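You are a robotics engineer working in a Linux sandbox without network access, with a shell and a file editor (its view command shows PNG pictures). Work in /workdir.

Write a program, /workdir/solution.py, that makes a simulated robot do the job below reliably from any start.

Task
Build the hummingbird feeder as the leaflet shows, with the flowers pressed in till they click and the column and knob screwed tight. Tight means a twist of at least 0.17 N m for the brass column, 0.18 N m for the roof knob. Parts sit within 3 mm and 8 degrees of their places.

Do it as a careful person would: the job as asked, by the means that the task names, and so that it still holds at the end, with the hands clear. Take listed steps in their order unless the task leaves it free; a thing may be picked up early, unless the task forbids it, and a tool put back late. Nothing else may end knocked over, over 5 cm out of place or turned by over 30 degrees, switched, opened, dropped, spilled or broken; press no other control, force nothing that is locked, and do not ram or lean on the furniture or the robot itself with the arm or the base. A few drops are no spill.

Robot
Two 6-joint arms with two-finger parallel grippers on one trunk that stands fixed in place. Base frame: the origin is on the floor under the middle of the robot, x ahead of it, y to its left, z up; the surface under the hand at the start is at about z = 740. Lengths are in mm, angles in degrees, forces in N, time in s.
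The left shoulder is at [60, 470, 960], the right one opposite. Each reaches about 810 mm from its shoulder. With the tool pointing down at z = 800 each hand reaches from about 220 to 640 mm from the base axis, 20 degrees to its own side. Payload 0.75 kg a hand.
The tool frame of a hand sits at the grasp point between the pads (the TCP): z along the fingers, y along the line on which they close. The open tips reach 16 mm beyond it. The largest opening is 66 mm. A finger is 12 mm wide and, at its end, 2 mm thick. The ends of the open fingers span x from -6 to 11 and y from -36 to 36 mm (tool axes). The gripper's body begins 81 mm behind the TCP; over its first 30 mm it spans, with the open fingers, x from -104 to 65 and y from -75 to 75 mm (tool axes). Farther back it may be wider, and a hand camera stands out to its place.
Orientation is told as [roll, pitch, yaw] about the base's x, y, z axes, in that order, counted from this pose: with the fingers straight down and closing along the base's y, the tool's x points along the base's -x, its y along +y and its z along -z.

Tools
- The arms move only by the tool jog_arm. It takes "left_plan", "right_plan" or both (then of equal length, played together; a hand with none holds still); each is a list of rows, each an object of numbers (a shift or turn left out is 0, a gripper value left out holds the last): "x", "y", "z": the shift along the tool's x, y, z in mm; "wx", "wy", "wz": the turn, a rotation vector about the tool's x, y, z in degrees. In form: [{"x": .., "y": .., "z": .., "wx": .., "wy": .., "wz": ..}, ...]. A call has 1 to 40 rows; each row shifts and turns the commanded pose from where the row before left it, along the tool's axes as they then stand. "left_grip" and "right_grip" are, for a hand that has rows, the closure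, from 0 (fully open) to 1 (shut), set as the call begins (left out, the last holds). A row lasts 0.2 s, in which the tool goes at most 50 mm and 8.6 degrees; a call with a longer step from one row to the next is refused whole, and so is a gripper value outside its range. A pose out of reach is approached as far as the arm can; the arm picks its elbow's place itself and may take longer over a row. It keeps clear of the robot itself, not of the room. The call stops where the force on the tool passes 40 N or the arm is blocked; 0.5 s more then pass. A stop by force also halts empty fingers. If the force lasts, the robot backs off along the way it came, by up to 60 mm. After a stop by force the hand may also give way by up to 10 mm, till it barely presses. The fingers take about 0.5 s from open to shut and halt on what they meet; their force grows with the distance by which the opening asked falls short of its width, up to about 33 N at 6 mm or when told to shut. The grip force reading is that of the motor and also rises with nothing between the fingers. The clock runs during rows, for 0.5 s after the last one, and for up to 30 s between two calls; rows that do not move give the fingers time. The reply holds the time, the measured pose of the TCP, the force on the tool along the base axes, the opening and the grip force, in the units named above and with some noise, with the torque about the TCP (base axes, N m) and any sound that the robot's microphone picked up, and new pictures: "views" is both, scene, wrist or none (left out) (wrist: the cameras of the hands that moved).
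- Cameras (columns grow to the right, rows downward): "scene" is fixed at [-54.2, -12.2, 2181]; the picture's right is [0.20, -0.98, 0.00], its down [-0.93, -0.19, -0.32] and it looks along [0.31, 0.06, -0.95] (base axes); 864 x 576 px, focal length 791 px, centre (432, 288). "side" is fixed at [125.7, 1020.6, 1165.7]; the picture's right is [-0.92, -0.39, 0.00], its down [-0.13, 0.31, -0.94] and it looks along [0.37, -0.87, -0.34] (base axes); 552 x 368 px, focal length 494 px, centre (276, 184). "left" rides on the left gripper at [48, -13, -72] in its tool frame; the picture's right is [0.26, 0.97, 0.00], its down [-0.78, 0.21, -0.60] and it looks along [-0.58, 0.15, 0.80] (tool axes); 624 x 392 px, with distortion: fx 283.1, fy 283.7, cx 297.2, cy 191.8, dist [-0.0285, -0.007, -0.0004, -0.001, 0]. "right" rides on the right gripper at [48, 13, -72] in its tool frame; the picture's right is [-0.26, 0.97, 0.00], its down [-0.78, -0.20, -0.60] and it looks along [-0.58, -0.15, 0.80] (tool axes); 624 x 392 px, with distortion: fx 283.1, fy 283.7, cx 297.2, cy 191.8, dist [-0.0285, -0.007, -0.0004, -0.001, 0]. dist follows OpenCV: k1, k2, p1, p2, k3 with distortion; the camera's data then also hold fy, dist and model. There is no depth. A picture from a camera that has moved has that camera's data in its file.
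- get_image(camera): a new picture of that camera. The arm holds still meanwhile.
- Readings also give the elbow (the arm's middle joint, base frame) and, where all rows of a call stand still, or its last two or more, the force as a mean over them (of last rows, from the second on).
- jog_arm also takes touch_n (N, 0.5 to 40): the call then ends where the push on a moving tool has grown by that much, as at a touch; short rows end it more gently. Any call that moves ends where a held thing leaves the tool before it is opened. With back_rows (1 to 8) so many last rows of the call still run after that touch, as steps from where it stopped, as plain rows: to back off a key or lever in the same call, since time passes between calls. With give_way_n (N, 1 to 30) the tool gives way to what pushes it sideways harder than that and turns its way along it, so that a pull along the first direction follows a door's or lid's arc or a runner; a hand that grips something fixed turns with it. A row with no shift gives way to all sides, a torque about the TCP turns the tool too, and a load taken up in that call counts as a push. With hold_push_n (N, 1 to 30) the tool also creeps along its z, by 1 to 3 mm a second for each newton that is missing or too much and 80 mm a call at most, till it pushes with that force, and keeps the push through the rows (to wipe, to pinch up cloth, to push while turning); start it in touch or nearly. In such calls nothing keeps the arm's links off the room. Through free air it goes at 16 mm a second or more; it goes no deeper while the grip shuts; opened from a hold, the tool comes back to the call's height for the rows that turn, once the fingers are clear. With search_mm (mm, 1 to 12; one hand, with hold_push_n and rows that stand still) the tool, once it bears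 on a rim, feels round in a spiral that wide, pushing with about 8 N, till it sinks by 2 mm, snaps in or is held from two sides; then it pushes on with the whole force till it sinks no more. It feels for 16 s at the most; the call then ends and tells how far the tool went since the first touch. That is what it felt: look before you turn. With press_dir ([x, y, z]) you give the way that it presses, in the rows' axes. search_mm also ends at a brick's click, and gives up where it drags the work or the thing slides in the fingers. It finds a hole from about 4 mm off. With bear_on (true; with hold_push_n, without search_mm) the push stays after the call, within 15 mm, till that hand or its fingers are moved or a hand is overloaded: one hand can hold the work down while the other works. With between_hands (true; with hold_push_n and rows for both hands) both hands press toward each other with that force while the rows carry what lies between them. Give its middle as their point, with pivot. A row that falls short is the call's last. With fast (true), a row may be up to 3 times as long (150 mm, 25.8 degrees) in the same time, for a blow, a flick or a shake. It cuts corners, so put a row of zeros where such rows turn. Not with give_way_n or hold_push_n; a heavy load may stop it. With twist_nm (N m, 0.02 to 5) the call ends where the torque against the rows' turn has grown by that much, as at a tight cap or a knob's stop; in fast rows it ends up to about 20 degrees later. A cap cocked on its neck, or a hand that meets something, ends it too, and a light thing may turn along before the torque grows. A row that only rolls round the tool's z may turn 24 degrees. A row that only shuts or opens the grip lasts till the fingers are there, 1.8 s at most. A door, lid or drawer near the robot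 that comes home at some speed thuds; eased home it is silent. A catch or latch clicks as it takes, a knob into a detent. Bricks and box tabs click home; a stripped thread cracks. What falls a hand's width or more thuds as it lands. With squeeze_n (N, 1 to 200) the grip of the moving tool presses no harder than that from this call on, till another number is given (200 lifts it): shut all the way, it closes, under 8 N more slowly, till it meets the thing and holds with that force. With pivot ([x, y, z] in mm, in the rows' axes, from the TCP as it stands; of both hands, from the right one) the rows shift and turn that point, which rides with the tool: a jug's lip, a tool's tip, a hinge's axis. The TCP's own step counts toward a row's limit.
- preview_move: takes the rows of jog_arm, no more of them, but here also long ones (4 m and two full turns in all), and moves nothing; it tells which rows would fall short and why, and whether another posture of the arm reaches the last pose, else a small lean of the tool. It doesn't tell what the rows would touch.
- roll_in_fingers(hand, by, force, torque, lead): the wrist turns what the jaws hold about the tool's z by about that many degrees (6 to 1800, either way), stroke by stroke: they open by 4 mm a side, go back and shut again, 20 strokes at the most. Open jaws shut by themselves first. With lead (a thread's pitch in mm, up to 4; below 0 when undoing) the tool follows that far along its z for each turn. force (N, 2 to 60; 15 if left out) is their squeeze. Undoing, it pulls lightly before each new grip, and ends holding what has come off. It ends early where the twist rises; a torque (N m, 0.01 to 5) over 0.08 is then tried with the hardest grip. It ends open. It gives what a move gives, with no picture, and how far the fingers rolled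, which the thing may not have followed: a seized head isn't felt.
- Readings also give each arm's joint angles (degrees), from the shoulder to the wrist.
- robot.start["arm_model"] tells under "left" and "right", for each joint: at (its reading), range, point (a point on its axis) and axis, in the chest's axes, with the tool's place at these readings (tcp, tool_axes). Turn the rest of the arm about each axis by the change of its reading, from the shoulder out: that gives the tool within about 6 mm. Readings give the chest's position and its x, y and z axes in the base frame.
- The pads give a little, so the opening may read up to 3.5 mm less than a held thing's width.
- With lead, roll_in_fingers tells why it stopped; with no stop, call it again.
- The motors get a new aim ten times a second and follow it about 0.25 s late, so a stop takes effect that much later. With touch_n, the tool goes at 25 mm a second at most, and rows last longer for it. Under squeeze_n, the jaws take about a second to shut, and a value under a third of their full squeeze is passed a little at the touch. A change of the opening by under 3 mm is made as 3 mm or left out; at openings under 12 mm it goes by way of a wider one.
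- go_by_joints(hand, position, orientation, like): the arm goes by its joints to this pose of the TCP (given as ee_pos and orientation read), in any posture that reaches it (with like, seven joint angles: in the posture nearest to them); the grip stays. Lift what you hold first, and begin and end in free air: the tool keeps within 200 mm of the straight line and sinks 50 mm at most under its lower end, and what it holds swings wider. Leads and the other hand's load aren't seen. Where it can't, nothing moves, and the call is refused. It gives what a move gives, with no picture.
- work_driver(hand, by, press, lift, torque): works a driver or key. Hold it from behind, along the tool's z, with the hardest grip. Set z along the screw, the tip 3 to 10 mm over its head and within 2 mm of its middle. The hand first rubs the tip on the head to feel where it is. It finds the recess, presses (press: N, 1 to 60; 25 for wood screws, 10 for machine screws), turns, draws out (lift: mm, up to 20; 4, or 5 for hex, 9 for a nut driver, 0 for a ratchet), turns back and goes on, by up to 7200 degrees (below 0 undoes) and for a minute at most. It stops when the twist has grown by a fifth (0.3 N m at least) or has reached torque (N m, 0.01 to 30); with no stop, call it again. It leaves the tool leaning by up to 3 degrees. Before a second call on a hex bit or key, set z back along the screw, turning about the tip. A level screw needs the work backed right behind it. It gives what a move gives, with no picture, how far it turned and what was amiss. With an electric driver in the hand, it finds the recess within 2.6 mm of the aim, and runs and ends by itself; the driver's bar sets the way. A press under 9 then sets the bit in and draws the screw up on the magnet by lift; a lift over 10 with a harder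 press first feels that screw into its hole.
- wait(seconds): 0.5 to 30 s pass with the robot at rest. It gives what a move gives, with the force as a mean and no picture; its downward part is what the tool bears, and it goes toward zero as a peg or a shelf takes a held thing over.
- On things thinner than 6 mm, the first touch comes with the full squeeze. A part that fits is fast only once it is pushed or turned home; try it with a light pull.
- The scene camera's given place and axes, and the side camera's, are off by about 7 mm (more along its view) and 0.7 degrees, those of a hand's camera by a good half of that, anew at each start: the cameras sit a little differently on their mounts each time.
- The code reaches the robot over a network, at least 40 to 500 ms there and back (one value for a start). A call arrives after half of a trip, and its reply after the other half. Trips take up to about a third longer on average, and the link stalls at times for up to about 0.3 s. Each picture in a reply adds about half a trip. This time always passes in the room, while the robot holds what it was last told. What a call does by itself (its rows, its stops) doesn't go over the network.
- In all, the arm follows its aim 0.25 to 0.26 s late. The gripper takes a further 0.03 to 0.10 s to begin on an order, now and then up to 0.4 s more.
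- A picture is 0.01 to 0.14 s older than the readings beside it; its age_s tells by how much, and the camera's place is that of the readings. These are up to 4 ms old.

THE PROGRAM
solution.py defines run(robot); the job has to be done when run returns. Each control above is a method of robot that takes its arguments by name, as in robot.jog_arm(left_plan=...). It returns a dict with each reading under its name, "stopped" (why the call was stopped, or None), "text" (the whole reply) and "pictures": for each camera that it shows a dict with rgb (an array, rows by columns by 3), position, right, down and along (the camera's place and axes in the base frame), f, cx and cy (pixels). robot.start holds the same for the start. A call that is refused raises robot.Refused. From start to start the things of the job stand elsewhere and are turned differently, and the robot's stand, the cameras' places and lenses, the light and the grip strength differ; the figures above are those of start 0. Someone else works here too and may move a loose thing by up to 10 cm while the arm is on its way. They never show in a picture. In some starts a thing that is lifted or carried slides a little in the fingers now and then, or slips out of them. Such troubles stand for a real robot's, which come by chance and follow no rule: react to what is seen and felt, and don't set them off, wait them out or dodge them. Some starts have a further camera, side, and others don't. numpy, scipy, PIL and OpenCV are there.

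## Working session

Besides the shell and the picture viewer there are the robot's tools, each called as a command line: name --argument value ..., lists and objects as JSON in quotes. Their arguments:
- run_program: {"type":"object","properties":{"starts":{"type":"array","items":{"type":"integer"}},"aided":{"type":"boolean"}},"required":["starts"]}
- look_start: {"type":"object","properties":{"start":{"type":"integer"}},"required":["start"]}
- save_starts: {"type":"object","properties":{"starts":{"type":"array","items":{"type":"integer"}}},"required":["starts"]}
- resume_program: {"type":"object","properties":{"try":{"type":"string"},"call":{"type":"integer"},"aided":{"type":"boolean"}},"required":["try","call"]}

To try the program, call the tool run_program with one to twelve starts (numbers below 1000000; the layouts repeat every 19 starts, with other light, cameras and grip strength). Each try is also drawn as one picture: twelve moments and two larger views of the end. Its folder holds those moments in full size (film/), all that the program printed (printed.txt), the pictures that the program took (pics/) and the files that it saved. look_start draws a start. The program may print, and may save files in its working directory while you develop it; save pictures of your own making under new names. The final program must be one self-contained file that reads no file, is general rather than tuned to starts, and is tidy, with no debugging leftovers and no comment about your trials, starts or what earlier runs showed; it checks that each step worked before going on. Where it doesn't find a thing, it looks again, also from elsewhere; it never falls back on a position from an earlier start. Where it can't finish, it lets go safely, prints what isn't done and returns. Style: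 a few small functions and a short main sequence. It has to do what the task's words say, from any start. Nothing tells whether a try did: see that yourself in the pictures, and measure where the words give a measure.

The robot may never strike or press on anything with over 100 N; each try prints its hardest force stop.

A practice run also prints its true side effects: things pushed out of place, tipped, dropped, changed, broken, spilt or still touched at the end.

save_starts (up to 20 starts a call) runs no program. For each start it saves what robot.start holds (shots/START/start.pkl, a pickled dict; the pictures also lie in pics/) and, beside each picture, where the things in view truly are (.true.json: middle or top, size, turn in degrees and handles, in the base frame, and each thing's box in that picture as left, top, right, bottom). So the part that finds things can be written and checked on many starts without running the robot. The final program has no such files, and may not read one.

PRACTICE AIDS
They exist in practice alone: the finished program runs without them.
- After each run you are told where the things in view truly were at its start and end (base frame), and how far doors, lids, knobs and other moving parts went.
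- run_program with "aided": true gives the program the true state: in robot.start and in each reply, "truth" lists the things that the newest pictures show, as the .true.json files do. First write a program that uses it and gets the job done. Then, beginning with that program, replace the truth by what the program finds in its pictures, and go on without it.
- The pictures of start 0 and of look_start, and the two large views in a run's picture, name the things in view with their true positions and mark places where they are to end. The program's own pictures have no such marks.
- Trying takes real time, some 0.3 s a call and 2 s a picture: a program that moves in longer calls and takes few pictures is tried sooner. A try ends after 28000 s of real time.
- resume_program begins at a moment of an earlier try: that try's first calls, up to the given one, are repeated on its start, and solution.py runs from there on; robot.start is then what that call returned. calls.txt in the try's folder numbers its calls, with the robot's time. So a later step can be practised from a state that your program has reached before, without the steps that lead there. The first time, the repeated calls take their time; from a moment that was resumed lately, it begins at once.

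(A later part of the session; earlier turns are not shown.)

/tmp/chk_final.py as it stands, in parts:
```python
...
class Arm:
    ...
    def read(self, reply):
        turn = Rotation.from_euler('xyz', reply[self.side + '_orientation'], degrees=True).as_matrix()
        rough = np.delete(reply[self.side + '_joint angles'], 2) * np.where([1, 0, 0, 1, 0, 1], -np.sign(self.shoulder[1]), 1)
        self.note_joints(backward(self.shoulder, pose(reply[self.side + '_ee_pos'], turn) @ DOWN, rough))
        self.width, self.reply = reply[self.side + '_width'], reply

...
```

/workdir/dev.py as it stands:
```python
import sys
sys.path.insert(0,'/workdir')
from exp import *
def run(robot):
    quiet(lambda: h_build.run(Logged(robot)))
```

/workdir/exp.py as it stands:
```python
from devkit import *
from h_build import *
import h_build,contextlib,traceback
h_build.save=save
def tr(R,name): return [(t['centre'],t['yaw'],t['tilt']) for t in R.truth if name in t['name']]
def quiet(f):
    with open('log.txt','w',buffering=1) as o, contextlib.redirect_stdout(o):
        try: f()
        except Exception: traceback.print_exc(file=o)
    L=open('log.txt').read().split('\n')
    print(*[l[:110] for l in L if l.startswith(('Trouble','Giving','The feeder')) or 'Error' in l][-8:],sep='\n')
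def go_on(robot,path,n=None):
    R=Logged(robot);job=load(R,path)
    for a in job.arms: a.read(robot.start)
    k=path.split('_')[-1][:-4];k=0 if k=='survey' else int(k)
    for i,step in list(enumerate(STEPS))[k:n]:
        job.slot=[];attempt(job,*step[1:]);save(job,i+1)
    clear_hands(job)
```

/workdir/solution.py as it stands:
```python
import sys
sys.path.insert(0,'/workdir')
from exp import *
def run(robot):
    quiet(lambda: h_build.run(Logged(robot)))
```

```bash
cd /workdir; cat build.py; python build.py solution.py; grep -n "DEV\|BUILD\|open(\|pickle\|truth\|start [0-9]\|run [0-9]\|trial\|__import__\|robot.note\|remarks\|save(" solution.py; grep -n "print(" solution.py; awk 'length>160' solution.py | wc -l; cat src/b_vision.py
```

```text
"""joins src/ into one file: python build.py [out]"""
import glob,re,sys
text=''
for f in sorted(glob.glob('/workdir/src/[a-h]_*.py')):
    text+=''.join(l for l in open(f) if not re.search(r'# (DEV|BUILD)\s*$',l))
open(sys.argv[1] if len(sys.argv)>1 else '/workdir/final.py','w').write(text)
print(text.count('\n'),'lines')
1895 lines
1864:            print('Trouble:', trouble)
1881:            print('Trouble:', trouble)
1892:        print('The feeder is built.' if job.clicks() >= len(PORTS) else 'Not done: a flower was not heard to click.')
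1894:        print(f'Giving up, as {trouble}. Not done:', ', '.join(step[0] for step in steps))
2
from a_geometry import *  # BUILD


# ---------------------------------------------------------------- pictures

def camera_pose(picture):
    axes = np.array([picture['right'], picture['down'], picture['along']]).T
    return pose(picture['position'], Rotation.from_matrix(axes).as_matrix())


class View:
    """A picture of a hand's camera, freed of distortion, with the joint readings that go with it."""

    def __init__(self, arm, picture):
        self.focal, self.middle = np.array([picture['f'], picture['fy']]), np.array([picture['cx'], picture['cy']])
        self.size = np.array(picture['rgb'].shape[1::-1])
        self.lens = K = np.r_[np.c_[np.diag(self.focal), self.middle], [UP]]
        maps = cv2.initUndistortRectifyMap(K, np.array(picture['dist'], float), None, K, self.size.tolist(), cv2.CV_32F)
        self.rgb = cv2.remap(picture['rgb'], *maps, cv2.INTER_CUBIC, borderMode=cv2.BORDER_REPLICATE)
        self.tone = cv2.GaussianBlur(np.sqrt(self.rgb.astype(np.float32) * 255), (0, 0), .6)
        self.arm, self.q = arm, backward(arm.shoulder, camera_pose(picture) @ inv(arm.stated_mount), arm.q)
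        self.fingers, self.other_hand = finger_lumps(arm.width), ([], HERE)  # a hand is its shape and its pose
        self.screen = []  # solids that stand in the way of what is looked for
        self.locate()

    def locate(self):
        self.tool = self.arm.tool(self.q)
        self.camera = self.tool @ self.arm.mount()
        self.eye = self.camera[:3, 3]

    def project(self, points):
        p = (points - self.eye) @ self.camera[:3, :3]
        return p[..., :2] / np.maximum(p[..., 2:], 1) * self.focal + self.middle

    def rays(self, pixels):
        """Directions in the camera's own axes."""
        return unit(np.c_[(pixels - self.middle) / self.focal, np.ones(len(pixels))])

    def sees(self, points, blockers=()):
        pixels = self.project(points)
        free = ((pixels > 4) & (pixels < self.size - 5)).all(1)
        for solids, T in [(self.fingers, self.tool), self.other_hand, *blockers]:
            free[free] = ~hidden(solids, apply(inv(T), points[free]), apply(inv(T), self.eye), grow=1.)
        return free

    def clear(self):
        """1 for the pixels that the hands don't cover, else 0."""
        pixels = np.stack(np.meshgrid(*(np.arange(2., n, 4) for n in self.size)), -1)
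        free = self.sees(apply(self.camera, 300 * self.rays(pixels.reshape(-1, 2)))).reshape(pixels.shape[:2])
        return cv2.erode(cv2.resize(np.float32(free), self.size.tolist(), interpolation=cv2.INTER_NEAREST), np.ones((9, 9)))

    def outline(self, solids, T, blockers=()):
        """The visible edge points of a shape at a pose, with their pixels and their normals in the picture."""
        eye = apply(inv(T), self.eye)
        edges = np.concatenate([solid.edges(eye) for solid in solids])
        edges = edges[~hidden(solids, edges[:, :3], eye)]
        edges = edges[self.sees(apply(T, edges[:, :3]), blockers)]
        pixels, normals = self.normals(edges, T)
        apart = np.unique(pixels // 4 @ [1, 1000], return_index=True)[1]
        return edges[apart, :3], pixels[apart], normals[apart]

    def normals(self, edges, T):
        pixels = self.project(apply(T, edges[:, :3]))
        along = unit(self.project(apply(T, edges[:, :3] + .1 * edges[:, 3:])) - pixels)
        return pixels, np.c_[-along[:, 1], along[:, 0]]

    def slopes(self, pixels, normals, reach):
        """Steps along each normal, and how fast the picture changes at each of them."""
        steps = np.arange(-np.ceil(reach) - 1, np.ceil(reach) + 1.01, .5)
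        grid = pixels[:, None] + steps[:, None] * normals[:, None]
        profile = sum(sample(self.tone, grid + k * normals[:, None, ::-1] * [1, -1]) for k in (-1, 0, 1)) / 3
        return steps[1:-1], norm(profile[:, 2:] - profile[:, :-2], axis=2)

    def nearest_edges(self, pixels, normals, sigma):
        """How far along each normal the likeliest edge of the picture lies, and a weight from 0 to 1."""
        steps, slope = self.slopes(pixels, normals, 2.5 * sigma)
        a, b, c = slope[:, :-2], slope[:, 1:-1], slope[:, 2:]
        peak = (b >= a) & (b > c)
        offset = steps[1:-1] + .25 * (a - c) / np.minimum(a - 2 * b + c, -1e-6) * peak
        weight = peak * b ** 2 / (b ** 2 + 36) * np.exp(-.5 * (offset / sigma) ** 2)
        best = np.arange(len(pixels)), weight.argmax(1)
        return offset[best], weight[best]

    def rates(self, points, pixels, normals, nudged):
        """How far each edge point moves along its normal when the shape takes these poses, each nudged by .01."""
        return np.array([((self.project(apply(T, points)) - pixels) * normals).sum(1) / .01 for T in nudged])


def sample(image, pixels):
    return cv2.remap(image, pixels.astype(np.float32), None, cv2.INTER_LINEAR, borderMode=cv2.BORDER_REPLICATE)


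def scan(solids, T, views, moves, blockers=()):
    """Tries small moves of a shape from the pose T, or from one pose for each view.

    Gives how far the move that meets the most edges stands out, and that move.
    """
    score, count = -1e-6 * norm(moves - HERE, axis=(1, 2)), 5
    for view, start in zip(views, np.broadcast_to(T, (len(views), 4, 4))):
        (points, _, normals), poses = view.outline(solids, start, blockers), moves @ start
        if len(points):
            pixels = view.project(points @ poses[:, :3, :3].transpose(0, 2, 1) + poses[:, None, :3, 3])
            slope = norm(sample(view.tone, pixels + .7 * normals) - sample(view.tone, pixels - .7 * normals), axis=2)
            score += (slope / (slope + 14)).sum(1)
            count += len(points)
    return (score.max() - np.median(score)) / count, moves[score.argmax()]


@functools.cache
def shifts(reach, axes=(0, 1)):
    """A grid of shifts along some axes."""
    steps = np.linspace(-reach, reach, max(21, reach * 4 // 3 + 1))
    moves = np.tile(HERE, (len(steps) ** len(axes), 1, 1))
    moves[:, axes, 3] = list(itertools.product(steps, repeat=len(axes)))
    return moves


def sideways(view, reach):
    """A grid of shifts across a camera's line of sight."""
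    axes = pose(turn=view.camera[:3, :3])
    return axes @ shifts(reach) @ inv(axes)


def adjust(shapes, views, place, spread, sigmas=(3, 2, 1.5, 1, 1), start=0):
    """Finds the numbers x that lay the shapes' edges on those of the pictures; gives the share of edges that match, the same for each shape, and x.

    place(x)[i][k] is the pose of shape k in view i. `spread` tells how far from zero each number may be.
    """
    x, spread = np.zeros(len(spread)) + start, np.array(spread, float)
    for sigma in sigmas:
        poses, nudged = place(x), [place(x + .01 * e) for e in np.eye(len(x))]
        stiffness, pull, matched = np.diag(spread ** -2), -x / spread ** 2, np.zeros((len(shapes), 2))
        for (i, view), (k, solids) in itertools.product(enumerate(views), enumerate(shapes)):
            points, pixels, normals = view.outline(solids, poses[i][k], [other for n, other in enumerate(zip(shapes, poses[i])) if n != k])
            if len(points):
                offset, weight = view.nearest_edges(pixels, normals, sigma)
                rates = view.rates(points, pixels, normals, [other[i][k] for other in nudged]) / sigma
                stiffness, pull = stiffness + rates * weight @ rates.T, pull + rates * weight @ offset / sigma
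                matched[k] += weight.sum(), len(weight)
        x = x + np.linalg.solve(stiffness, pull)
    return matched[:, 0].sum() / (matched[:, 1].sum() + 5), matched[:, 0] / (matched[:, 1] + 5), x


def fit(solids, guess, pivot, views, spread, **options):
    """Fits one shape to the views; gives its score and its pose. The spread is told in the axes of the pivot."""
    offset = inv(pivot) @ guess
    score, _, x = adjust([solids], views, lambda x: [[pivot @ untwist(x) @ offset]] * len(views), spread, **options)
    return score, pivot @ untwist(x) @ offset


# ---------------------------------------------------------------- calibration

ERROR_SPREAD = np.array([1.2, .4, .4, 3.5, 2, 3] + [4, 4, 4, .35, .35, .35] + [3, 3, 3])


def features(view):
    """Directions and descriptors of a picture's distinct spots."""
    keys, marks = cv2.SIFT_create(contrastThreshold=.02).detectAndCompute(cv2.cvtColor(view.rgb, cv2.COLOR_RGB2GRAY), None)
    rays, mount = view.rays(np.array([key.pt for key in keys]) - .25), view.arm.mount()
    free = ~hidden(view.fingers, apply(mount, 300 * rays), mount[:3, 3], grow=4)
    return rays[free], np.sqrt(marks / marks.sum(1, keepdims=True))[free]


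def matches(a, b):
    likeness = a @ b.T
    best, (second, first) = likeness.argmax(1), np.partition(likeness, -2, axis=1)[:, -2:].T
    good = np.flatnonzero((likeness.argmax(0)[best] == np.arange(len(a))) & (1 - first < .6 * (1 - second)))
    return np.c_[good, best[good]]


def descend(residuals, x, spread, scales):
    """Robust least squares, with x drawn toward zero as its spread tells."""
    for scale in scales:
        r = residuals(x)
        rates = np.array([residuals(x + .01 * e) - r for e in np.eye(len(x))]) / .01
        weighted = rates / (scale ** 2 + r ** 2)
        x = x - np.linalg.solve(weighted @ rates.T + np.diag(spread ** -2), weighted @ r + x / spread ** 2)
    return x


def find_fingers(arm, views):
    """Sets a camera's mount by the open fingers, which all its views share; gives their misfit as a function of its errors."""
    still, tones = copy.copy(views[0]), np.array([view.tone for view in views])
    still.tone, variety = np.median(tones, 0), (tones - tones.mean(3, keepdims=True)).std(0)
    edges = np.concatenate([line(*ends, n) for a, b, n in FINGER_EDGES for ends in both_fingers([a, b], 66)])

    def seen(errors):
        still.camera = arm.stated_mount @ untwist(errors)
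        still.eye = still.camera[:3, 3]
        return still.normals(edges, HERE)

    normals = seen(np.zeros(6))[1]
    grid = np.array(list(itertools.product(np.arange(-17, 17.1, .8), np.arange(-17, 17.1, .8), np.arange(-15, 16, 3))))
    pixels = still.project(edges[:, :3] - (grid @ arm.stated_mount[:3, :3].T)[:, None])
    contrast, change = (norm(sample(image, pixels + 3 * normals) - sample(image, pixels - 3 * normals), axis=2) for image in (still.tone, variety))
    errors = np.r_[grid[(np.minimum(contrast, 120) + 4 * change).sum(1).argmax()], 0, 0, 0]
    for sigma in (3, 2, 1.5, 1, 1, 1):
        pixels, normals = seen(errors)
        offset, weight = still.nearest_edges(pixels, normals, sigma)
        misfit = lambda e: (((seen(e)[0] - pixels) * normals).sum(1) - offset) * np.sqrt(weight)
        errors = descend(misfit, errors, ERROR_SPREAD[6:12], [sigma])
    arm.errors[6:12] = errors
    return misfit


def colour_balance(views):
    """The gains that take out a camera's colour cast, as it shows on the grey fingers."""
    seen = np.mean([view.rgb[cv2.dilate(view.clear, np.ones((25, 25))) == 0].mean(0) for view in views], 0)
    return np.float32(unit(np.array(FINGER_COLOUR)) / unit(seen))


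def calibrate(arms, views):
    """Finds the errors of the joint readings, camera mounts and shoulders from spots that several pictures share."""
    misfits = [find_fingers(arm, [view for view in views if view.arm is arm]) for arm in arms]
    rays, marks = zip(*map(features, views))
    begins = np.cumsum([0] + [len(r) for r in rays])
    rays, owner = np.concatenate(rays), np.repeat(np.arange(len(views)), np.diff(begins))
    pairs = (matches(marks[i], marks[j]) + begins[[i, j]] for i, j in itertools.combinations(range(len(views)), 2))
    pairs = np.concatenate([p for p in pairs if len(p) >= 15])

    def sight(x):
        for arm, errors in zip(arms, x.reshape(2, -1)):
            arm.errors = errors
        cameras = np.array([view.arm.tool(view.q) @ view.arm.mount() for view in views])[owner]
        return cameras[:, :3, 3], np.einsum('nij,nj->ni', cameras[:, :3, :3], rays)

    def pair_gaps(x):
        eyes, lines = sight(x)
        a, b = (np.cross(eyes[pairs[:, 1]] - eyes[pairs[:, 0]], lines[k]) for k in pairs.T)
        return views[0].focal[0] * (a * lines[pairs[:, 1]]).sum(1) / np.sqrt((a * a + b * b).sum(1))

    def track_gaps(x):
        eyes, lines = (a[used] for a in sight(x))
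        across = np.eye(3) - lines[:, :, None] * lines[:, None]
        spots = np.linalg.solve((gather @ across.reshape(-1, 9)).reshape(-1, 3, 3) + 1e-9 * np.eye(3),
                                (gather @ np.einsum('nij,nj->ni', across, eyes))[..., None])[..., 0]
        return views[0].focal[0] * np.cross(unit(spots[track] - eyes), lines).ravel()

    def with_fingers(gaps):
        return lambda x: np.concatenate([gaps(x)] + [misfit(e[6:12]) for misfit, e in zip(misfits, x.reshape(2, -1))])

    spread = np.tile(ERROR_SPREAD, 2)
    x = descend(with_fingers(pair_gaps), np.concatenate([arm.errors for arm in arms]), spread, np.repeat([30, 20, 12, 8, 5, 3, 2, 1], 2))
    good = pairs[np.abs(pair_gaps(x)) < 1]
    label = connected_components(coo_matrix((np.ones(len(good)), good.T), (len(rays),) * 2), directed=False)[1]
    used = np.flatnonzero(np.bincount(label)[label] >= 3)
    track = np.unique(label[used], return_inverse=True)[1]
    gather = coo_matrix((np.ones(len(used)), (track, np.arange(len(used))))).tocsr()
    gaps = track_gaps(descend(with_fingers(track_gaps), x, spread, [.5] * 5))
    for view in views:
        view.locate()
    for arm in arms:
        arm.balance = colour_balance([view for view in views if view.arm is arm])
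    print('calibration', len(pairs), len(good), len(used), np.median(np.abs(gaps)).round(3))  # DEV
    return len(good) > .25 * len(pairs) and np.median(np.abs(gaps)) < .3


# ---------------------------------------------------------------- the arms' geometry

ELBOW, FOREARM, HAND = np.array([59.55, 0, 300]), 300.0, 199.8
STRETCH = norm(ELBOW) + FOREARM
LOWEST, HIGHEST = np.array([-170, -100, 5, -170, -100, -170]), np.array([170, 67, 173, 170, 121, 170])


def forward(shoulder, q):
    elbow = pose(shoulder, HERE[:3, :3]) @ spin('z', q[0]) @ spin('y', q[1]) @ pose(ELBOW, HERE[:3, :3])
    T = elbow @ spin('y', q[2])
    T[:3, 3] += FOREARM * T[:3, 2]
    T = T @ spin('z', q[3]) @ spin('y', q[4]) @ spin('z', q[5])
    T[:3, 3] += HAND * T[:3, 2]
    return T


def backward(shoulder, T, near):
    """The joint angles for a pose of the tool, with the wrist turned the way that is nearest to `near`."""
    wrist = T[:3, 3] - HAND * T[:3, 2] - shoulder
    far, upper, rake = norm(wrist), norm(ELBOW), np.arctan2(ELBOW[0], ELBOW[2])
    raised = np.arccos(min(1, (upper ** 2 + far ** 2 - FOREARM ** 2) / (2 * upper * far)))
    bent = np.arccos(min(1, (far ** 2 - upper ** 2 - FOREARM ** 2) / (2 * upper * FOREARM)))
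    q = np.r_[bearing(wrist), np.degrees([np.arccos(wrist[2] / far) - raised - rake, bent + rake])]
    M = (spin('z', q[0]) @ spin('y', q[1] + q[2])).T @ T
    q = np.r_[q, bearing(M[:, 2]), lean(M), bearing(M[2, :2] * [-1, 1])]
    flipped = wrap(q * [1, 1, 1, 1, -1, 1] + [0, 0, 0, 180, 0, 180])
    return min(q, flipped, key=lambda option: np.abs(option - near)[3:5].sum())
```

```bash
cd /workdir; cp solution.py final_054.py; python -c "import ast;ast.parse(open('solution.py').read());import solution;print('ok')"
```

```text
ok
```

run_program --starts '[200,201,202,203,204,205,206,207]'

```text
start 200: the program ran to its end; ended at 1395 s after 808 calls; force stops 0; side effects: none; picture: runs/054_start200/film.png
truly, at the start (base frame, mm): feeder foot middle [382.0, 4.0, 824.0], turned -169.0 degrees; ant moat middle [377.0, 153.0, 757.0], turned 57.0 degrees; bamboo spacer middle [366.0, 248.0, 757.0], turned -138.0 degrees; perch ring middle [501.0, 331.0, 750.0], turned -90.0 degrees; nectar basin middle [542.0, 103.0, 754.0], turned -77.0 degrees; feeder cover middle [525.0, -156.0, 750.0], turned -86.0 degrees; feeder roof middle [549.0, -314.0, 757.0], turned -91.0 degrees; feeder flower middle [388.0, -342.0, 753.0], turned -167.0 degrees; feeder flower middle [559.0, -42.0, 753.0], turned -85.0 degrees; feeder flower middle [340.0, -306.0, 753.0], turned 6.0 degrees; feeder flower middle [343.0, -221.0, 753.0], turned -94.0 degrees; brass column middle [404.0, -403.0, 751.0], turned 161.0 degrees; roof knob middle [359.0, -142.0, 755.0], turned 77.0 degrees
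truly, at the end (base frame, mm): feeder foot middle [386.0, 78.0, 824.0], turned -137.0 degrees; ant moat middle [387.0, 79.0, 775.0], turned 42.0 degrees; bamboo spacer middle [386.0, 79.0, 809.0], turned -118.0 degrees; perch ring middle [386.0, 78.0, 836.0], turned -141.0 degrees; nectar basin middle [386.0, 78.0, 860.0], turned -50.0 degrees; feeder cover middle [386.0, 78.0, 884.0], turned -140.0 degrees; feeder roof middle [386.0, 78.0, 949.0], turned 5.0 degrees; feeder flower middle [354.0, 51.0, 880.0], turned -49.0 degrees; feeder flower middle [414.0, 46.0, 880.0], turned -77.0 degrees; feeder flower middle [358.0, 111.0, 880.0], turned 97.0 degrees; feeder flower middle [419.0, 106.0, 880.0], turned 11.0 degrees; brass column middle [386.0, 78.0, 936.0], turned -101.0 degrees; roof knob middle [386.0, 78.0, 981.0], turned 61.0 degrees; shaft cap middle [435.0, -491.0, 758.0], turned -90.0 degrees; steel thumb nut middle [435.0, -561.0, 757.0], turned -90.0 degrees; little crank middle [500.0, -579.0, 781.0], turned -90.0 degrees
Trouble: the feeder is not where it was
The feeder is built.

start 201: the program ran to its end; ended at 1588 s after 857 calls; force stops 0; side effects: none; picture: runs/054_start201/film.png
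truly, at the start (base frame, mm): feeder foot middle [478.0, -79.0, 824.0], turned -68.0 degrees; ant moat middle [330.0, 67.0, 757.0], turned -163.0 degrees; bamboo spacer middle [296.0, -264.0, 757.0], turned 80.0 degrees; perch ring middle [422.0, 325.0, 750.0], turned -36.0 degrees; nectar basin middle [474.0, 122.0, 754.0], turned 171.0 degrees; feeder cover middle [480.0, -240.0, 750.0], turned -89.0 degrees; feeder roof middle [496.0, -405.0, 757.0], turned -88.0 degrees; feeder flower middle [389.0, -472.0, 761.0], turned 139.0 degrees; feeder flower middle [345.0, -104.0, 753.0], turned 13.0 degrees; feeder flower middle [306.0, -162.0, 753.0], turned 38.0 degrees; feeder flower middle [303.0, -486.0, 753.0], turned 27.0 degrees; brass column middle [415.0, -518.0, 751.0], turned 73.0 degrees; roof knob middle [313.0, -322.0, 755.0], turned -179.0 degrees; shaft cap middle [385.0, -591.0, 758.0], turned -90.0 degrees; crab trap leaflet middle [681.0, -307.0, 873.0], turned 90.0 degrees; hummingbird feeder leaflet middle [679.0, 117.0, 873.0], turned -90.0 degrees
truly, at the end (base frame, mm): feeder foot middle [402.0, -78.0, 824.0], turned 26.0 degrees; ant moat middle [402.0, -77.0, 775.0], turned -63.0 degrees; bamboo spacer middle [401.0, -79.0, 809.0], turned -76.0 degrees; perch ring middle [402.0, -78.0, 836.0], turned -158.0 degrees; nectar basin middle [401.0, -78.0, 860.0], turned -158.0 degrees; feeder cover middle [401.0, -78.0, 884.0], turned -67.0 degrees; feeder roof middle [402.0, -78.0, 949.0], turned -121.0 degrees; feeder flower middle [362.0, -94.0, 880.0], turned -140.0 degrees; feeder flower middle [385.0, -38.0, 880.0], turned 20.0 degrees; feeder flower middle [441.0, -61.0, 880.0], turned 69.0 degrees; feeder flower middle [418.0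, -117.0, 880.0], turned -36.0 degrees; brass column middle [402.0, -78.0, 936.0], turned 50.0 degrees; roof knob middle [402.0, -78.0, 981.0], turned 139.0 degrees; shaft cap middle [385.0, -591.0, 758.0], turned -90.0 degrees; steering oar middle [570.0, 566.0, 782.0], turned -90.0 degrees; steel thumb nut middle [385.0, -661.0, 757.0], turned -90.0 degrees
Trouble: the basin is not in the fingers
The feeder is built.

start 202: the program ran to its end; ended at 1642 s after 955 calls; force stops 0; side effects: none; picture: runs/054_start202/film.png
truly, at the start (base frame, mm): feeder foot middle [508.0, 54.0, 824.0], turned -107.0 degrees; ant moat middle [354.0, 95.0, 757.0], turned 73.0 degrees; bamboo spacer middle [376.0, 310.0, 757.0], turned 172.0 degrees; perch ring middle [528.0, 377.0, 750.0], turned -90.0 degrees; nectar basin middle [530.0, 215.0, 754.0], turned -86.0 degrees; feeder cover middle [529.0, -110.0, 750.0], turned 176.0 degrees; feeder roof middle [540.0, -277.0, 757.0], turned -102.0 degrees; feeder flower middle [388.0, -80.0, 753.0], turned 110.0 degrees; feeder flower middle [347.0, -269.0, 753.0], turned -124.0 degrees; feeder flower middle [336.0, -195.0, 753.0], turned 16.0 degrees; feeder flower middle [354.0, -379.0, 753.0], turned 64.0 degrees; brass column middle [347.0, -9.0, 751.0], turned 16.0 degrees; roof knob middle [369.0, -139.0, 755.0], turned -136.0 degrees
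truly, at the end (base frame, mm): feeder foot middle [380.0, 132.0, 824.0], turned -48.0 degrees; ant moat middle [380.0, 133.0, 775.0], turned -48.0 degrees; bamboo spacer middle [379.0, 133.0, 809.0], turned 126.0 degrees; perch ring middle [379.0, 132.0, 836.0], turned -141.0 degrees; nectar basin middle [380.0, 133.0, 860.0], turned -141.0 degrees; feeder cover middle [380.0, 133.0, 884.0], turned 129.0 degrees; feeder roof middle [380.0, 132.0, 949.0], turned 10.0 degrees; feeder flower middle [407.0, 99.0, 880.0], turned 12.0 degrees; feeder flower middle [353.0, 166.0, 880.0], turned 139.0 degrees; feeder flower middle [413.0, 160.0, 880.0], turned -125.0 degrees; feeder flower middle [346.0, 106.0, 880.0], turned -159.0 degrees; brass column middle [380.0, 132.0, 936.0], turned -144.0 degrees; roof knob middle [380.0, 132.0, 981.0], turned -157.0 degrees; shaft cap middle [435.0, -441.0, 758.0], turned -90.0 degrees; steel thumb nut middle [435.0, -511.0, 757.0], turned -90.0 degrees; little crank middle [500.0, -529.0, 781.0], turned -90.0 degrees
The feeder is built.

start 203: the program ran to its end; ended at 1493 s after 867 calls; force stops 0; side effects: none; picture: runs/054_start203/film.png
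truly, at the start (base frame, mm): feeder foot middle [445.0, 67.0, 824.0], turned -92.0 degrees; ant moat middle [354.0, 249.0, 757.0], turned -116.0 degrees; bamboo spacer middle [308.0, 32.0, 757.0], turned -57.0 degrees; perch ring middle [452.0, 437.0, 750.0], turned 105.0 degrees; nectar basin middle [485.0, 218.0, 754.0], turned -91.0 degrees; feeder cover middle [484.0, -91.0, 750.0], turned -94.0 degrees; feeder roof middle [485.0, -274.0, 757.0], turned 91.0 degrees; feeder flower middle [374.0, -29.0, 753.0], turned 94.0 degrees; feeder flower middle [293.0, 120.0, 753.0], turned -70.0 degrees; feeder flower middle [278.0, -217.0, 753.0], turned -177.0 degrees; feeder flower middle [280.0, -134.0, 753.0], turned 53.0 degrees; brass column middle [328.0, -99.0, 751.0], turned -91.0 degrees; roof knob middle [316.0, -414.0, 755.0], turned -74.0 degrees; shaft cap middle [385.0, -441.0, 758.0], turned -90.0 degrees; crab trap leaflet middle [681.0, -157.0, 873.0], turned 90.0 degrees; hummingbird feeder leaflet middle [679.0, 267.0, 873.0], turned -90.0 degrees
truly, at the end (base frame, mm): feeder foot middle [377.0, 122.0, 824.0], turned 133.0 degrees; ant moat middle [377.0, 122.0, 775.0], turned -133.0 degrees; bamboo spacer middle [376.0, 121.0, 809.0], turned -101.0 degrees; perch ring middle [377.0, 122.0, 836.0], turned 39.0 degrees; nectar basin middle [377.0, 122.0, 860.0], turned -49.0 degrees; feeder cover middle [377.0, 122.0, 884.0], turned -138.0 degrees; feeder roof middle [377.0, 122.0, 949.0], turned 36.0 degrees; feeder flower middle [406.0, 90.0, 880.0], turned 45.0 degrees; feeder flower middle [409.0, 151.0, 880.0], turned 98.0 degrees; feeder flower middle [345.0, 93.0, 880.0], turned 54.0 degrees; feeder flower middle [348.0, 154.0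, 880.0], turned 136.0 degrees; brass column middle [377.0, 122.0, 936.0], turned -113.0 degrees; roof knob middle [377.0, 122.0, 981.0], turned -142.0 degrees; shaft cap middle [385.0, -441.0, 758.0], turned -90.0 degrees; steel thumb nut middle [385.0, -511.0, 757.0], turned -90.0 degrees; little crank middle [450.0, -529.0, 781.0], turned -90.0 degrees
The feeder is built.

start 204: the program ran to its end; ended at 1582 s after 846 calls; force stops 0; side effects: none; picture: runs/054_start204/film.png
truly, at the start (base frame, mm): feeder foot middle [463.0, 15.0, 824.0], turned -84.0 degrees; ant moat middle [301.0, 249.0, 757.0], turned -141.0 degrees; bamboo spacer middle [302.0, 86.0, 757.0], turned 85.0 degrees; perch ring middle [462.0, 322.0, 750.0], turned -97.0 degrees; nectar basin middle [500.0, 159.0, 754.0], turned -90.0 degrees; feeder cover middle [495.0, -159.0, 750.0], turned -100.0 degrees; feeder roof middle [488.0, -317.0, 757.0], turned -90.0 degrees; feeder flower middle [388.0, 133.0, 753.0], turned 148.0 degrees; feeder flower middle [308.0, -2.0, 753.0], turned -108.0 degrees; feeder flower middle [357.0, -40.0, 753.0], turned 173.0 degrees; feeder flower middle [301.0, -74.0, 753.0], turned -50.0 degrees; brass column middle [383.0, -437.0, 757.0], turned 90.0 degrees; roof knob middle [296.0, -382.0, 755.0], turned -106.0 degrees; crab trap leaflet middle [681.0, -207.0, 873.0], turned 90.0 degrees
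truly, at the end (base frame, mm): feeder foot middle [414.0, 99.0, 824.0], turned -51.0 degrees; bamboo spacer middle [413.0, 98.0, 809.0], turned 32.0 degrees; perch ring middle [414.0, 99.0, 836.0], turned -143.0 degrees; nectar basin middle [414.0, 99.0, 860.0], turned -55.0 degrees; feeder cover middle [414.0, 99.0, 884.0], turned -145.0 degrees; feeder roof middle [414.0, 99.0, 949.0], turned 34.0 degrees; feeder flower middle [438.0, 64.0, 880.0], turned 33.0 degrees; feeder flower middle [449.0, 123.0, 880.0], turned -12.0 degrees; feeder flower middle [389.0, 134.0, 880.0], turned 82.0 degrees; feeder flower middle [378.0, 74.0, 880.0], turned -97.0 degrees; brass column middle [414.0, 99.0, 936.0], turned -176.0 degrees; roof knob middle [414.0, 99.0, 981.0], turned -162.0 degrees; shaft cap middle [385.0, -491.0, 758.0], turned -90.0 degrees; steel thumb nut middle [385.0, -561.0, 757.0], turned -90.0 degrees; little crank middle [450.0, -579.0, 781.0], turned -90.0 degrees; steel thumb nut middle [385.0, -631.0, 757.0], turned -90.0 degrees
Trouble: the cover is not where it was
The feeder is built.

start 205: the program ran to its end; ended at 1603 s after 897 calls; force stops 0; side effects: none; picture: runs/054_start205/film.png
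truly, at the start (base frame, mm): feeder foot middle [520.0, -48.0, 824.0], turned -89.0 degrees; ant moat middle [342.0, 122.0, 757.0], turned 55.0 degrees; bamboo spacer middle [382.0, 16.0, 757.0], turned 23.0 degrees; perch ring middle [471.0, 301.0, 750.0], turned -180.0 degrees; nectar basin middle [506.0, 128.0, 754.0], turned -156.0 degrees; feeder cover middle [538.0, -206.0, 750.0], turned -96.0 degrees; feeder roof middle [516.0, -386.0, 757.0], turned 123.0 degrees; feeder flower middle [423.0, -46.0, 753.0], turned 134.0 degrees; feeder flower middle [349.0, -57.0, 753.0], turned 116.0 degrees; feeder flower middle [352.0, -197.0, 753.0], turned -132.0 degrees; feeder flower middle [426.0, -120.0, 753.0], turned 108.0 degrees; brass column middle [370.0, -273.0, 751.0], turned 178.0 degrees; roof knob middle [340.0, -350.0, 755.0], turned -107.0 degrees; shaft cap middle [435.0, -541.0, 758.0], turned -90.0 degrees; steel thumb nut middle [435.0, -611.0, 757.0], turned -90.0 degrees; little crank middle [500.0, -629.0, 781.0], turned -90.0 degrees
truly, at the end (base frame, mm): feeder foot middle [385.0, -70.0, 824.0], turned 36.0 degrees; ant moat middle [384.0, -70.0, 775.0], turned 126.0 degrees; bamboo spacer middle [385.0, -69.0, 809.0], turned -63.0 degrees; perch ring middle [385.0, -70.0, 836.0], turned -151.0 degrees; nectar basin middle [385.0, -70.0, 860.0], turned -147.0 degrees; feeder cover middle [385.0, -70.0, 884.0], turned -147.0 degrees; feeder roof middle [385.0, -70.0, 949.0], turned 116.0 degrees; feeder flower middle [421.0, -46.0, 880.0], turned 93.0 degrees; feeder flower middle [361.0, -34.0, 880.0], turned -177.0 degrees; feeder flower middle [409.0, -106.0, 880.0], turned 35.0 degrees; feeder flower middle [349.0, -93.0,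 880.0], turned 4.0 degrees; brass column middle [385.0, -70.0, 936.0], turned 58.0 degrees; roof knob middle [385.0, -70.0, 981.0], turned 37.0 degrees; shaft cap middle [435.0, -541.0, 758.0], turned -90.0 degrees; steel thumb nut middle [435.0, -611.0, 757.0], turned -90.0 degrees; little crank middle [500.0, -629.0, 781.0], turned -90.0 degrees
Trouble: no free way for the left hand
The feeder is built.

start 206: the program ran to its end; ended at 2043 s after 1006 calls; force stops 0; side effects: none; picture: runs/054_start206/film.png
truly, at the start (base frame, mm): feeder foot middle [479.0, 1.0, 824.0], turned -78.0 degrees; ant moat middle [345.0, 121.0, 757.0], turned -2.0 degrees; bamboo spacer middle [297.0, 4.0, 757.0], turned -56.0 degrees; perch ring middle [454.0, 407.0, 750.0], turned 89.0 degrees; nectar basin middle [490.0, 202.0, 754.0], turned -100.0 degrees; feeder cover middle [500.0, -148.0, 750.0], turned -90.0 degrees; feeder roof middle [478.0, -344.0, 757.0], turned -2.0 degrees; feeder flower middle [297.0, -144.0, 753.0], turned -113.0 degrees; feeder flower middle [363.0, -88.0, 753.0], turned 20.0 degrees; feeder flower middle [293.0, -401.0, 753.0], turned -27.0 degrees; feeder flower middle [375.0, -416.0, 753.0], turned 1.0 degrees; brass column middle [426.0, -210.0, 751.0], turned -10.0 degrees; roof knob middle [309.0, -303.0, 755.0], turned 121.0 degrees; crab trap leaflet middle [681.0, -207.0, 873.0], turned 90.0 degrees; shaft cap middle [385.0, -491.0, 758.0], turned -90.0 degrees; steel thumb nut middle [385.0, -561.0, 757.0], turned -90.0 degrees
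truly, at the end (base frame, mm): feeder foot middle [390.0, 86.0, 824.0], turned -52.0 degrees; ant moat middle [389.0, 87.0, 775.0], turned -52.0 degrees; bamboo spacer middle [390.0, 87.0, 809.0], turned -153.0 degrees; perch ring middle [390.0, 86.0, 836.0], turned 35.0 degrees; nectar basin middle [390.0, 86.0, 860.0], turned -55.0 degrees; feeder cover middle [390.0, 86.0, 884.0], turned -145.0 degrees; feeder roof middle [390.0, 86.0, 949.0], turned -60.0 degrees; feeder flower middle [426.0, 111.0, 880.0], turned 79.0 degrees; feeder flower middle [415.0, 51.0, 880.0], turned -24.0 degrees; feeder flower middle [366.0, 121.0, 880.0], turned -177.0 degrees; feeder flower middle [355.0, 62.0, 880.0], turned -53.0 degrees; brass column middle [390.0, 86.0, 936.0], turned 39.0 degrees; roof knob middle [390.0, 86.0, 981.0], turned -119.0 degrees; shaft cap middle [385.0, -491.0, 758.0], turned -90.0 degrees; steel thumb nut middle [385.0, -561.0, 757.0], turned -90.0 degrees; little crank middle [450.0, -579.0, 781.0], turned -90.0 degrees
Trouble: the ant moat is not in the fingers
Trouble: the right hand was stopped: stopped in row 1 (right hand): the held thing left the tool; the commanded pose is now the measured one
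Trouble: the column is not where it was
The feeder is built.

start 207: the program ran to its end; ended at 1891 s after 996 calls; force stops 0; side effects: none; picture: runs/054_start207/film.png
truly, at the start (base frame, mm): feeder foot middle [516.0, -93.0, 824.0], turned -94.0 degrees; ant moat middle [363.0, 138.0, 757.0], turned -20.0 degrees; bamboo spacer middle [386.0, -1.0, 757.0], turned -64.0 degrees; perch ring middle [503.0, 317.0, 750.0], turned 169.0 degrees; nectar basin middle [504.0, 106.0, 754.0], turned -82.0 degrees; feeder cover middle [546.0, -244.0, 750.0], turned -84.0 degrees; feeder roof middle [539.0, -416.0, 757.0], turned -90.0 degrees; feeder flower middle [343.0, -342.0, 753.0], turned -79.0 degrees; feeder flower middle [345.0, -535.0, 753.0], turned -20.0 degrees; feeder flower middle [309.0, -402.0, 753.0], turned 99.0 degrees; feeder flower middle [416.0, -403.0, 761.0], turned -52.0 degrees; brass column middle [441.0, -455.0, 759.0], turned 0.0 degrees; roof knob middle [351.0, -75.0, 755.0], turned 138.0 degrees; shaft cap middle [435.0, -591.0, 758.0], turned -90.0 degrees; hummingbird feeder leaflet middle [729.0, 117.0, 873.0], turned -90.0 degrees; steel thumb nut middle [435.0, -661.0, 757.0], turned -90.0 degrees
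truly, at the end (base frame, mm): feeder foot middle [383.0, -105.0, 824.0], turned -145.0 degrees; ant moat middle [383.0, -104.0, 775.0], turned -146.0 degrees; bamboo spacer middle [382.0, -104.0, 809.0], turned -32.0 degrees; perch ring middle [382.0, -105.0, 836.0], turned -151.0 degrees; nectar basin middle [383.0, -105.0, 860.0], turned -61.0 degrees; feeder cover middle [383.0, -105.0, 884.0], turned -61.0 degrees; feeder roof middle [383.0, -105.0, 949.0], turned -124.0 degrees; feeder flower middle [420.0, -85.0, 880.0], turned -121.0 degrees; feeder flower middle [403.0, -143.0, 880.0], turned 122.0 degrees; feeder flower middle [345.0, -126.0, 880.0], turned 137.0 degrees; feeder flower middle [362.0, -67.0, 880.0], turned -65.0 degrees; brass column middle [383.0, -105.0, 936.0], turned -64.0 degrees; roof knob middle [383.0, -105.0, 981.0], turned 85.0 degrees; shaft cap middle [435.0, -591.0, 758.0], turned -90.0 degrees; steel thumb nut middle [435.0, -661.0, 757.0], turned -90.0 degrees; steering oar middle [620.0, 566.0, 782.0], turned -90.0 degrees
Trouble: something keeps the fingers from the column
The feeder is built.
```

View /workdir/runs/054_start204/film.png

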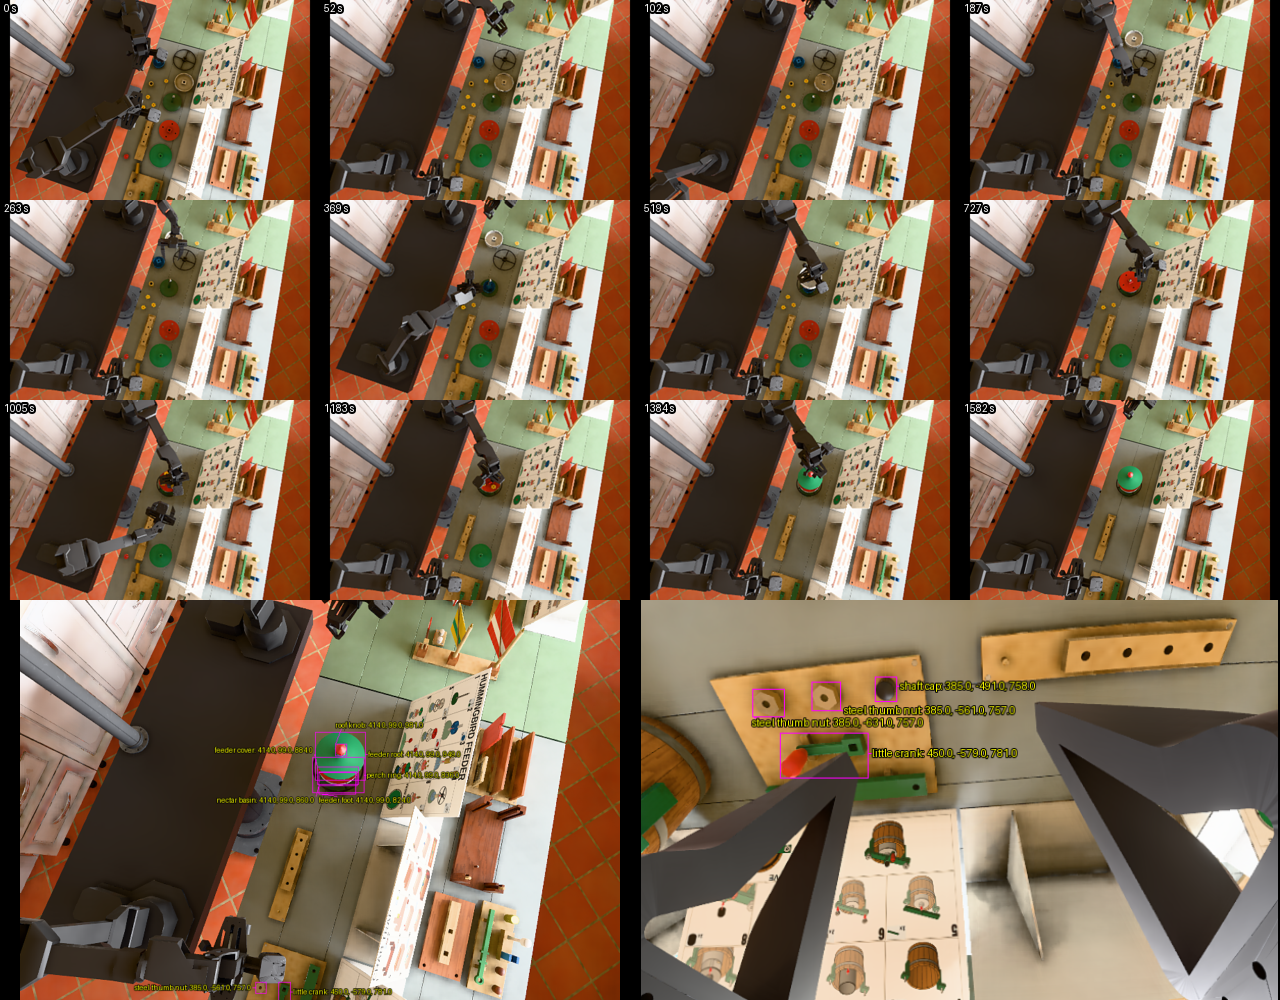

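```bash
cd /workdir; for s in 200 201 202 203 204 205 206 207; do echo -n "$s: "; grep -c "snap" runs/054_start$s/calls.txt; done; head -5 runs/054_start204/calls.txt | cut -c1-200; grep -n "twist_nm" runs/054_start204/calls.txt | tail -3 | cut -c1-250; ls runs/054_start204/pics | tail -8
```

```text
200: 0
201: 0
202: 0
203: 0
204: 0
205: 0
206: 0
207: 0
1 3.9 s jog_arm
2 7.6 s jog_arm
3 7.8 s get_image
4 11.4 s jog_arm
5 11.7 s get_image
853_left.json
853_left.png
861_left.json
861_left.png
896_left.json
896_left.png
898_right.json
898_right.png
```

```bash
cd /workdir; grep -h "tighten" runs/053_start*/log.txt | sed 's/.*\[//; s/\]//' | awk '{printf "%d steps, last %s %s %s\n", NF, $(NF-2), $(NF-1), $NF}'; cp dev.py solution.py
```

```text
4 steps, last 0.37 0.36 0.45
22 steps, last 0.35 0.4 0.37
33 steps, last 0.03 0.02 0.05
5 steps, last 0.4 0.36 0.43
24 steps, last 0.38 0.35 0.39
13 steps, last 0.37 0.37 0.37
7 steps, last 0.39 0.4 0.4
10 steps, last 0.37 0.36 0.36
6 steps, last 0.36 0.37 0.38
4 steps, last 0.33 0.37 0.43
26 steps, last 0.43 0.34 0.47
10 steps, last 0.36 0.39 0.36
16 steps, last 0.32 0.38 0.44
13 steps, last 0.38 0.43 0.43
17 steps, last 0.35 0.37 0.38
10 steps, last 0.33 0.37 0.43
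26 steps, last 0.34 0.4 0.42
```

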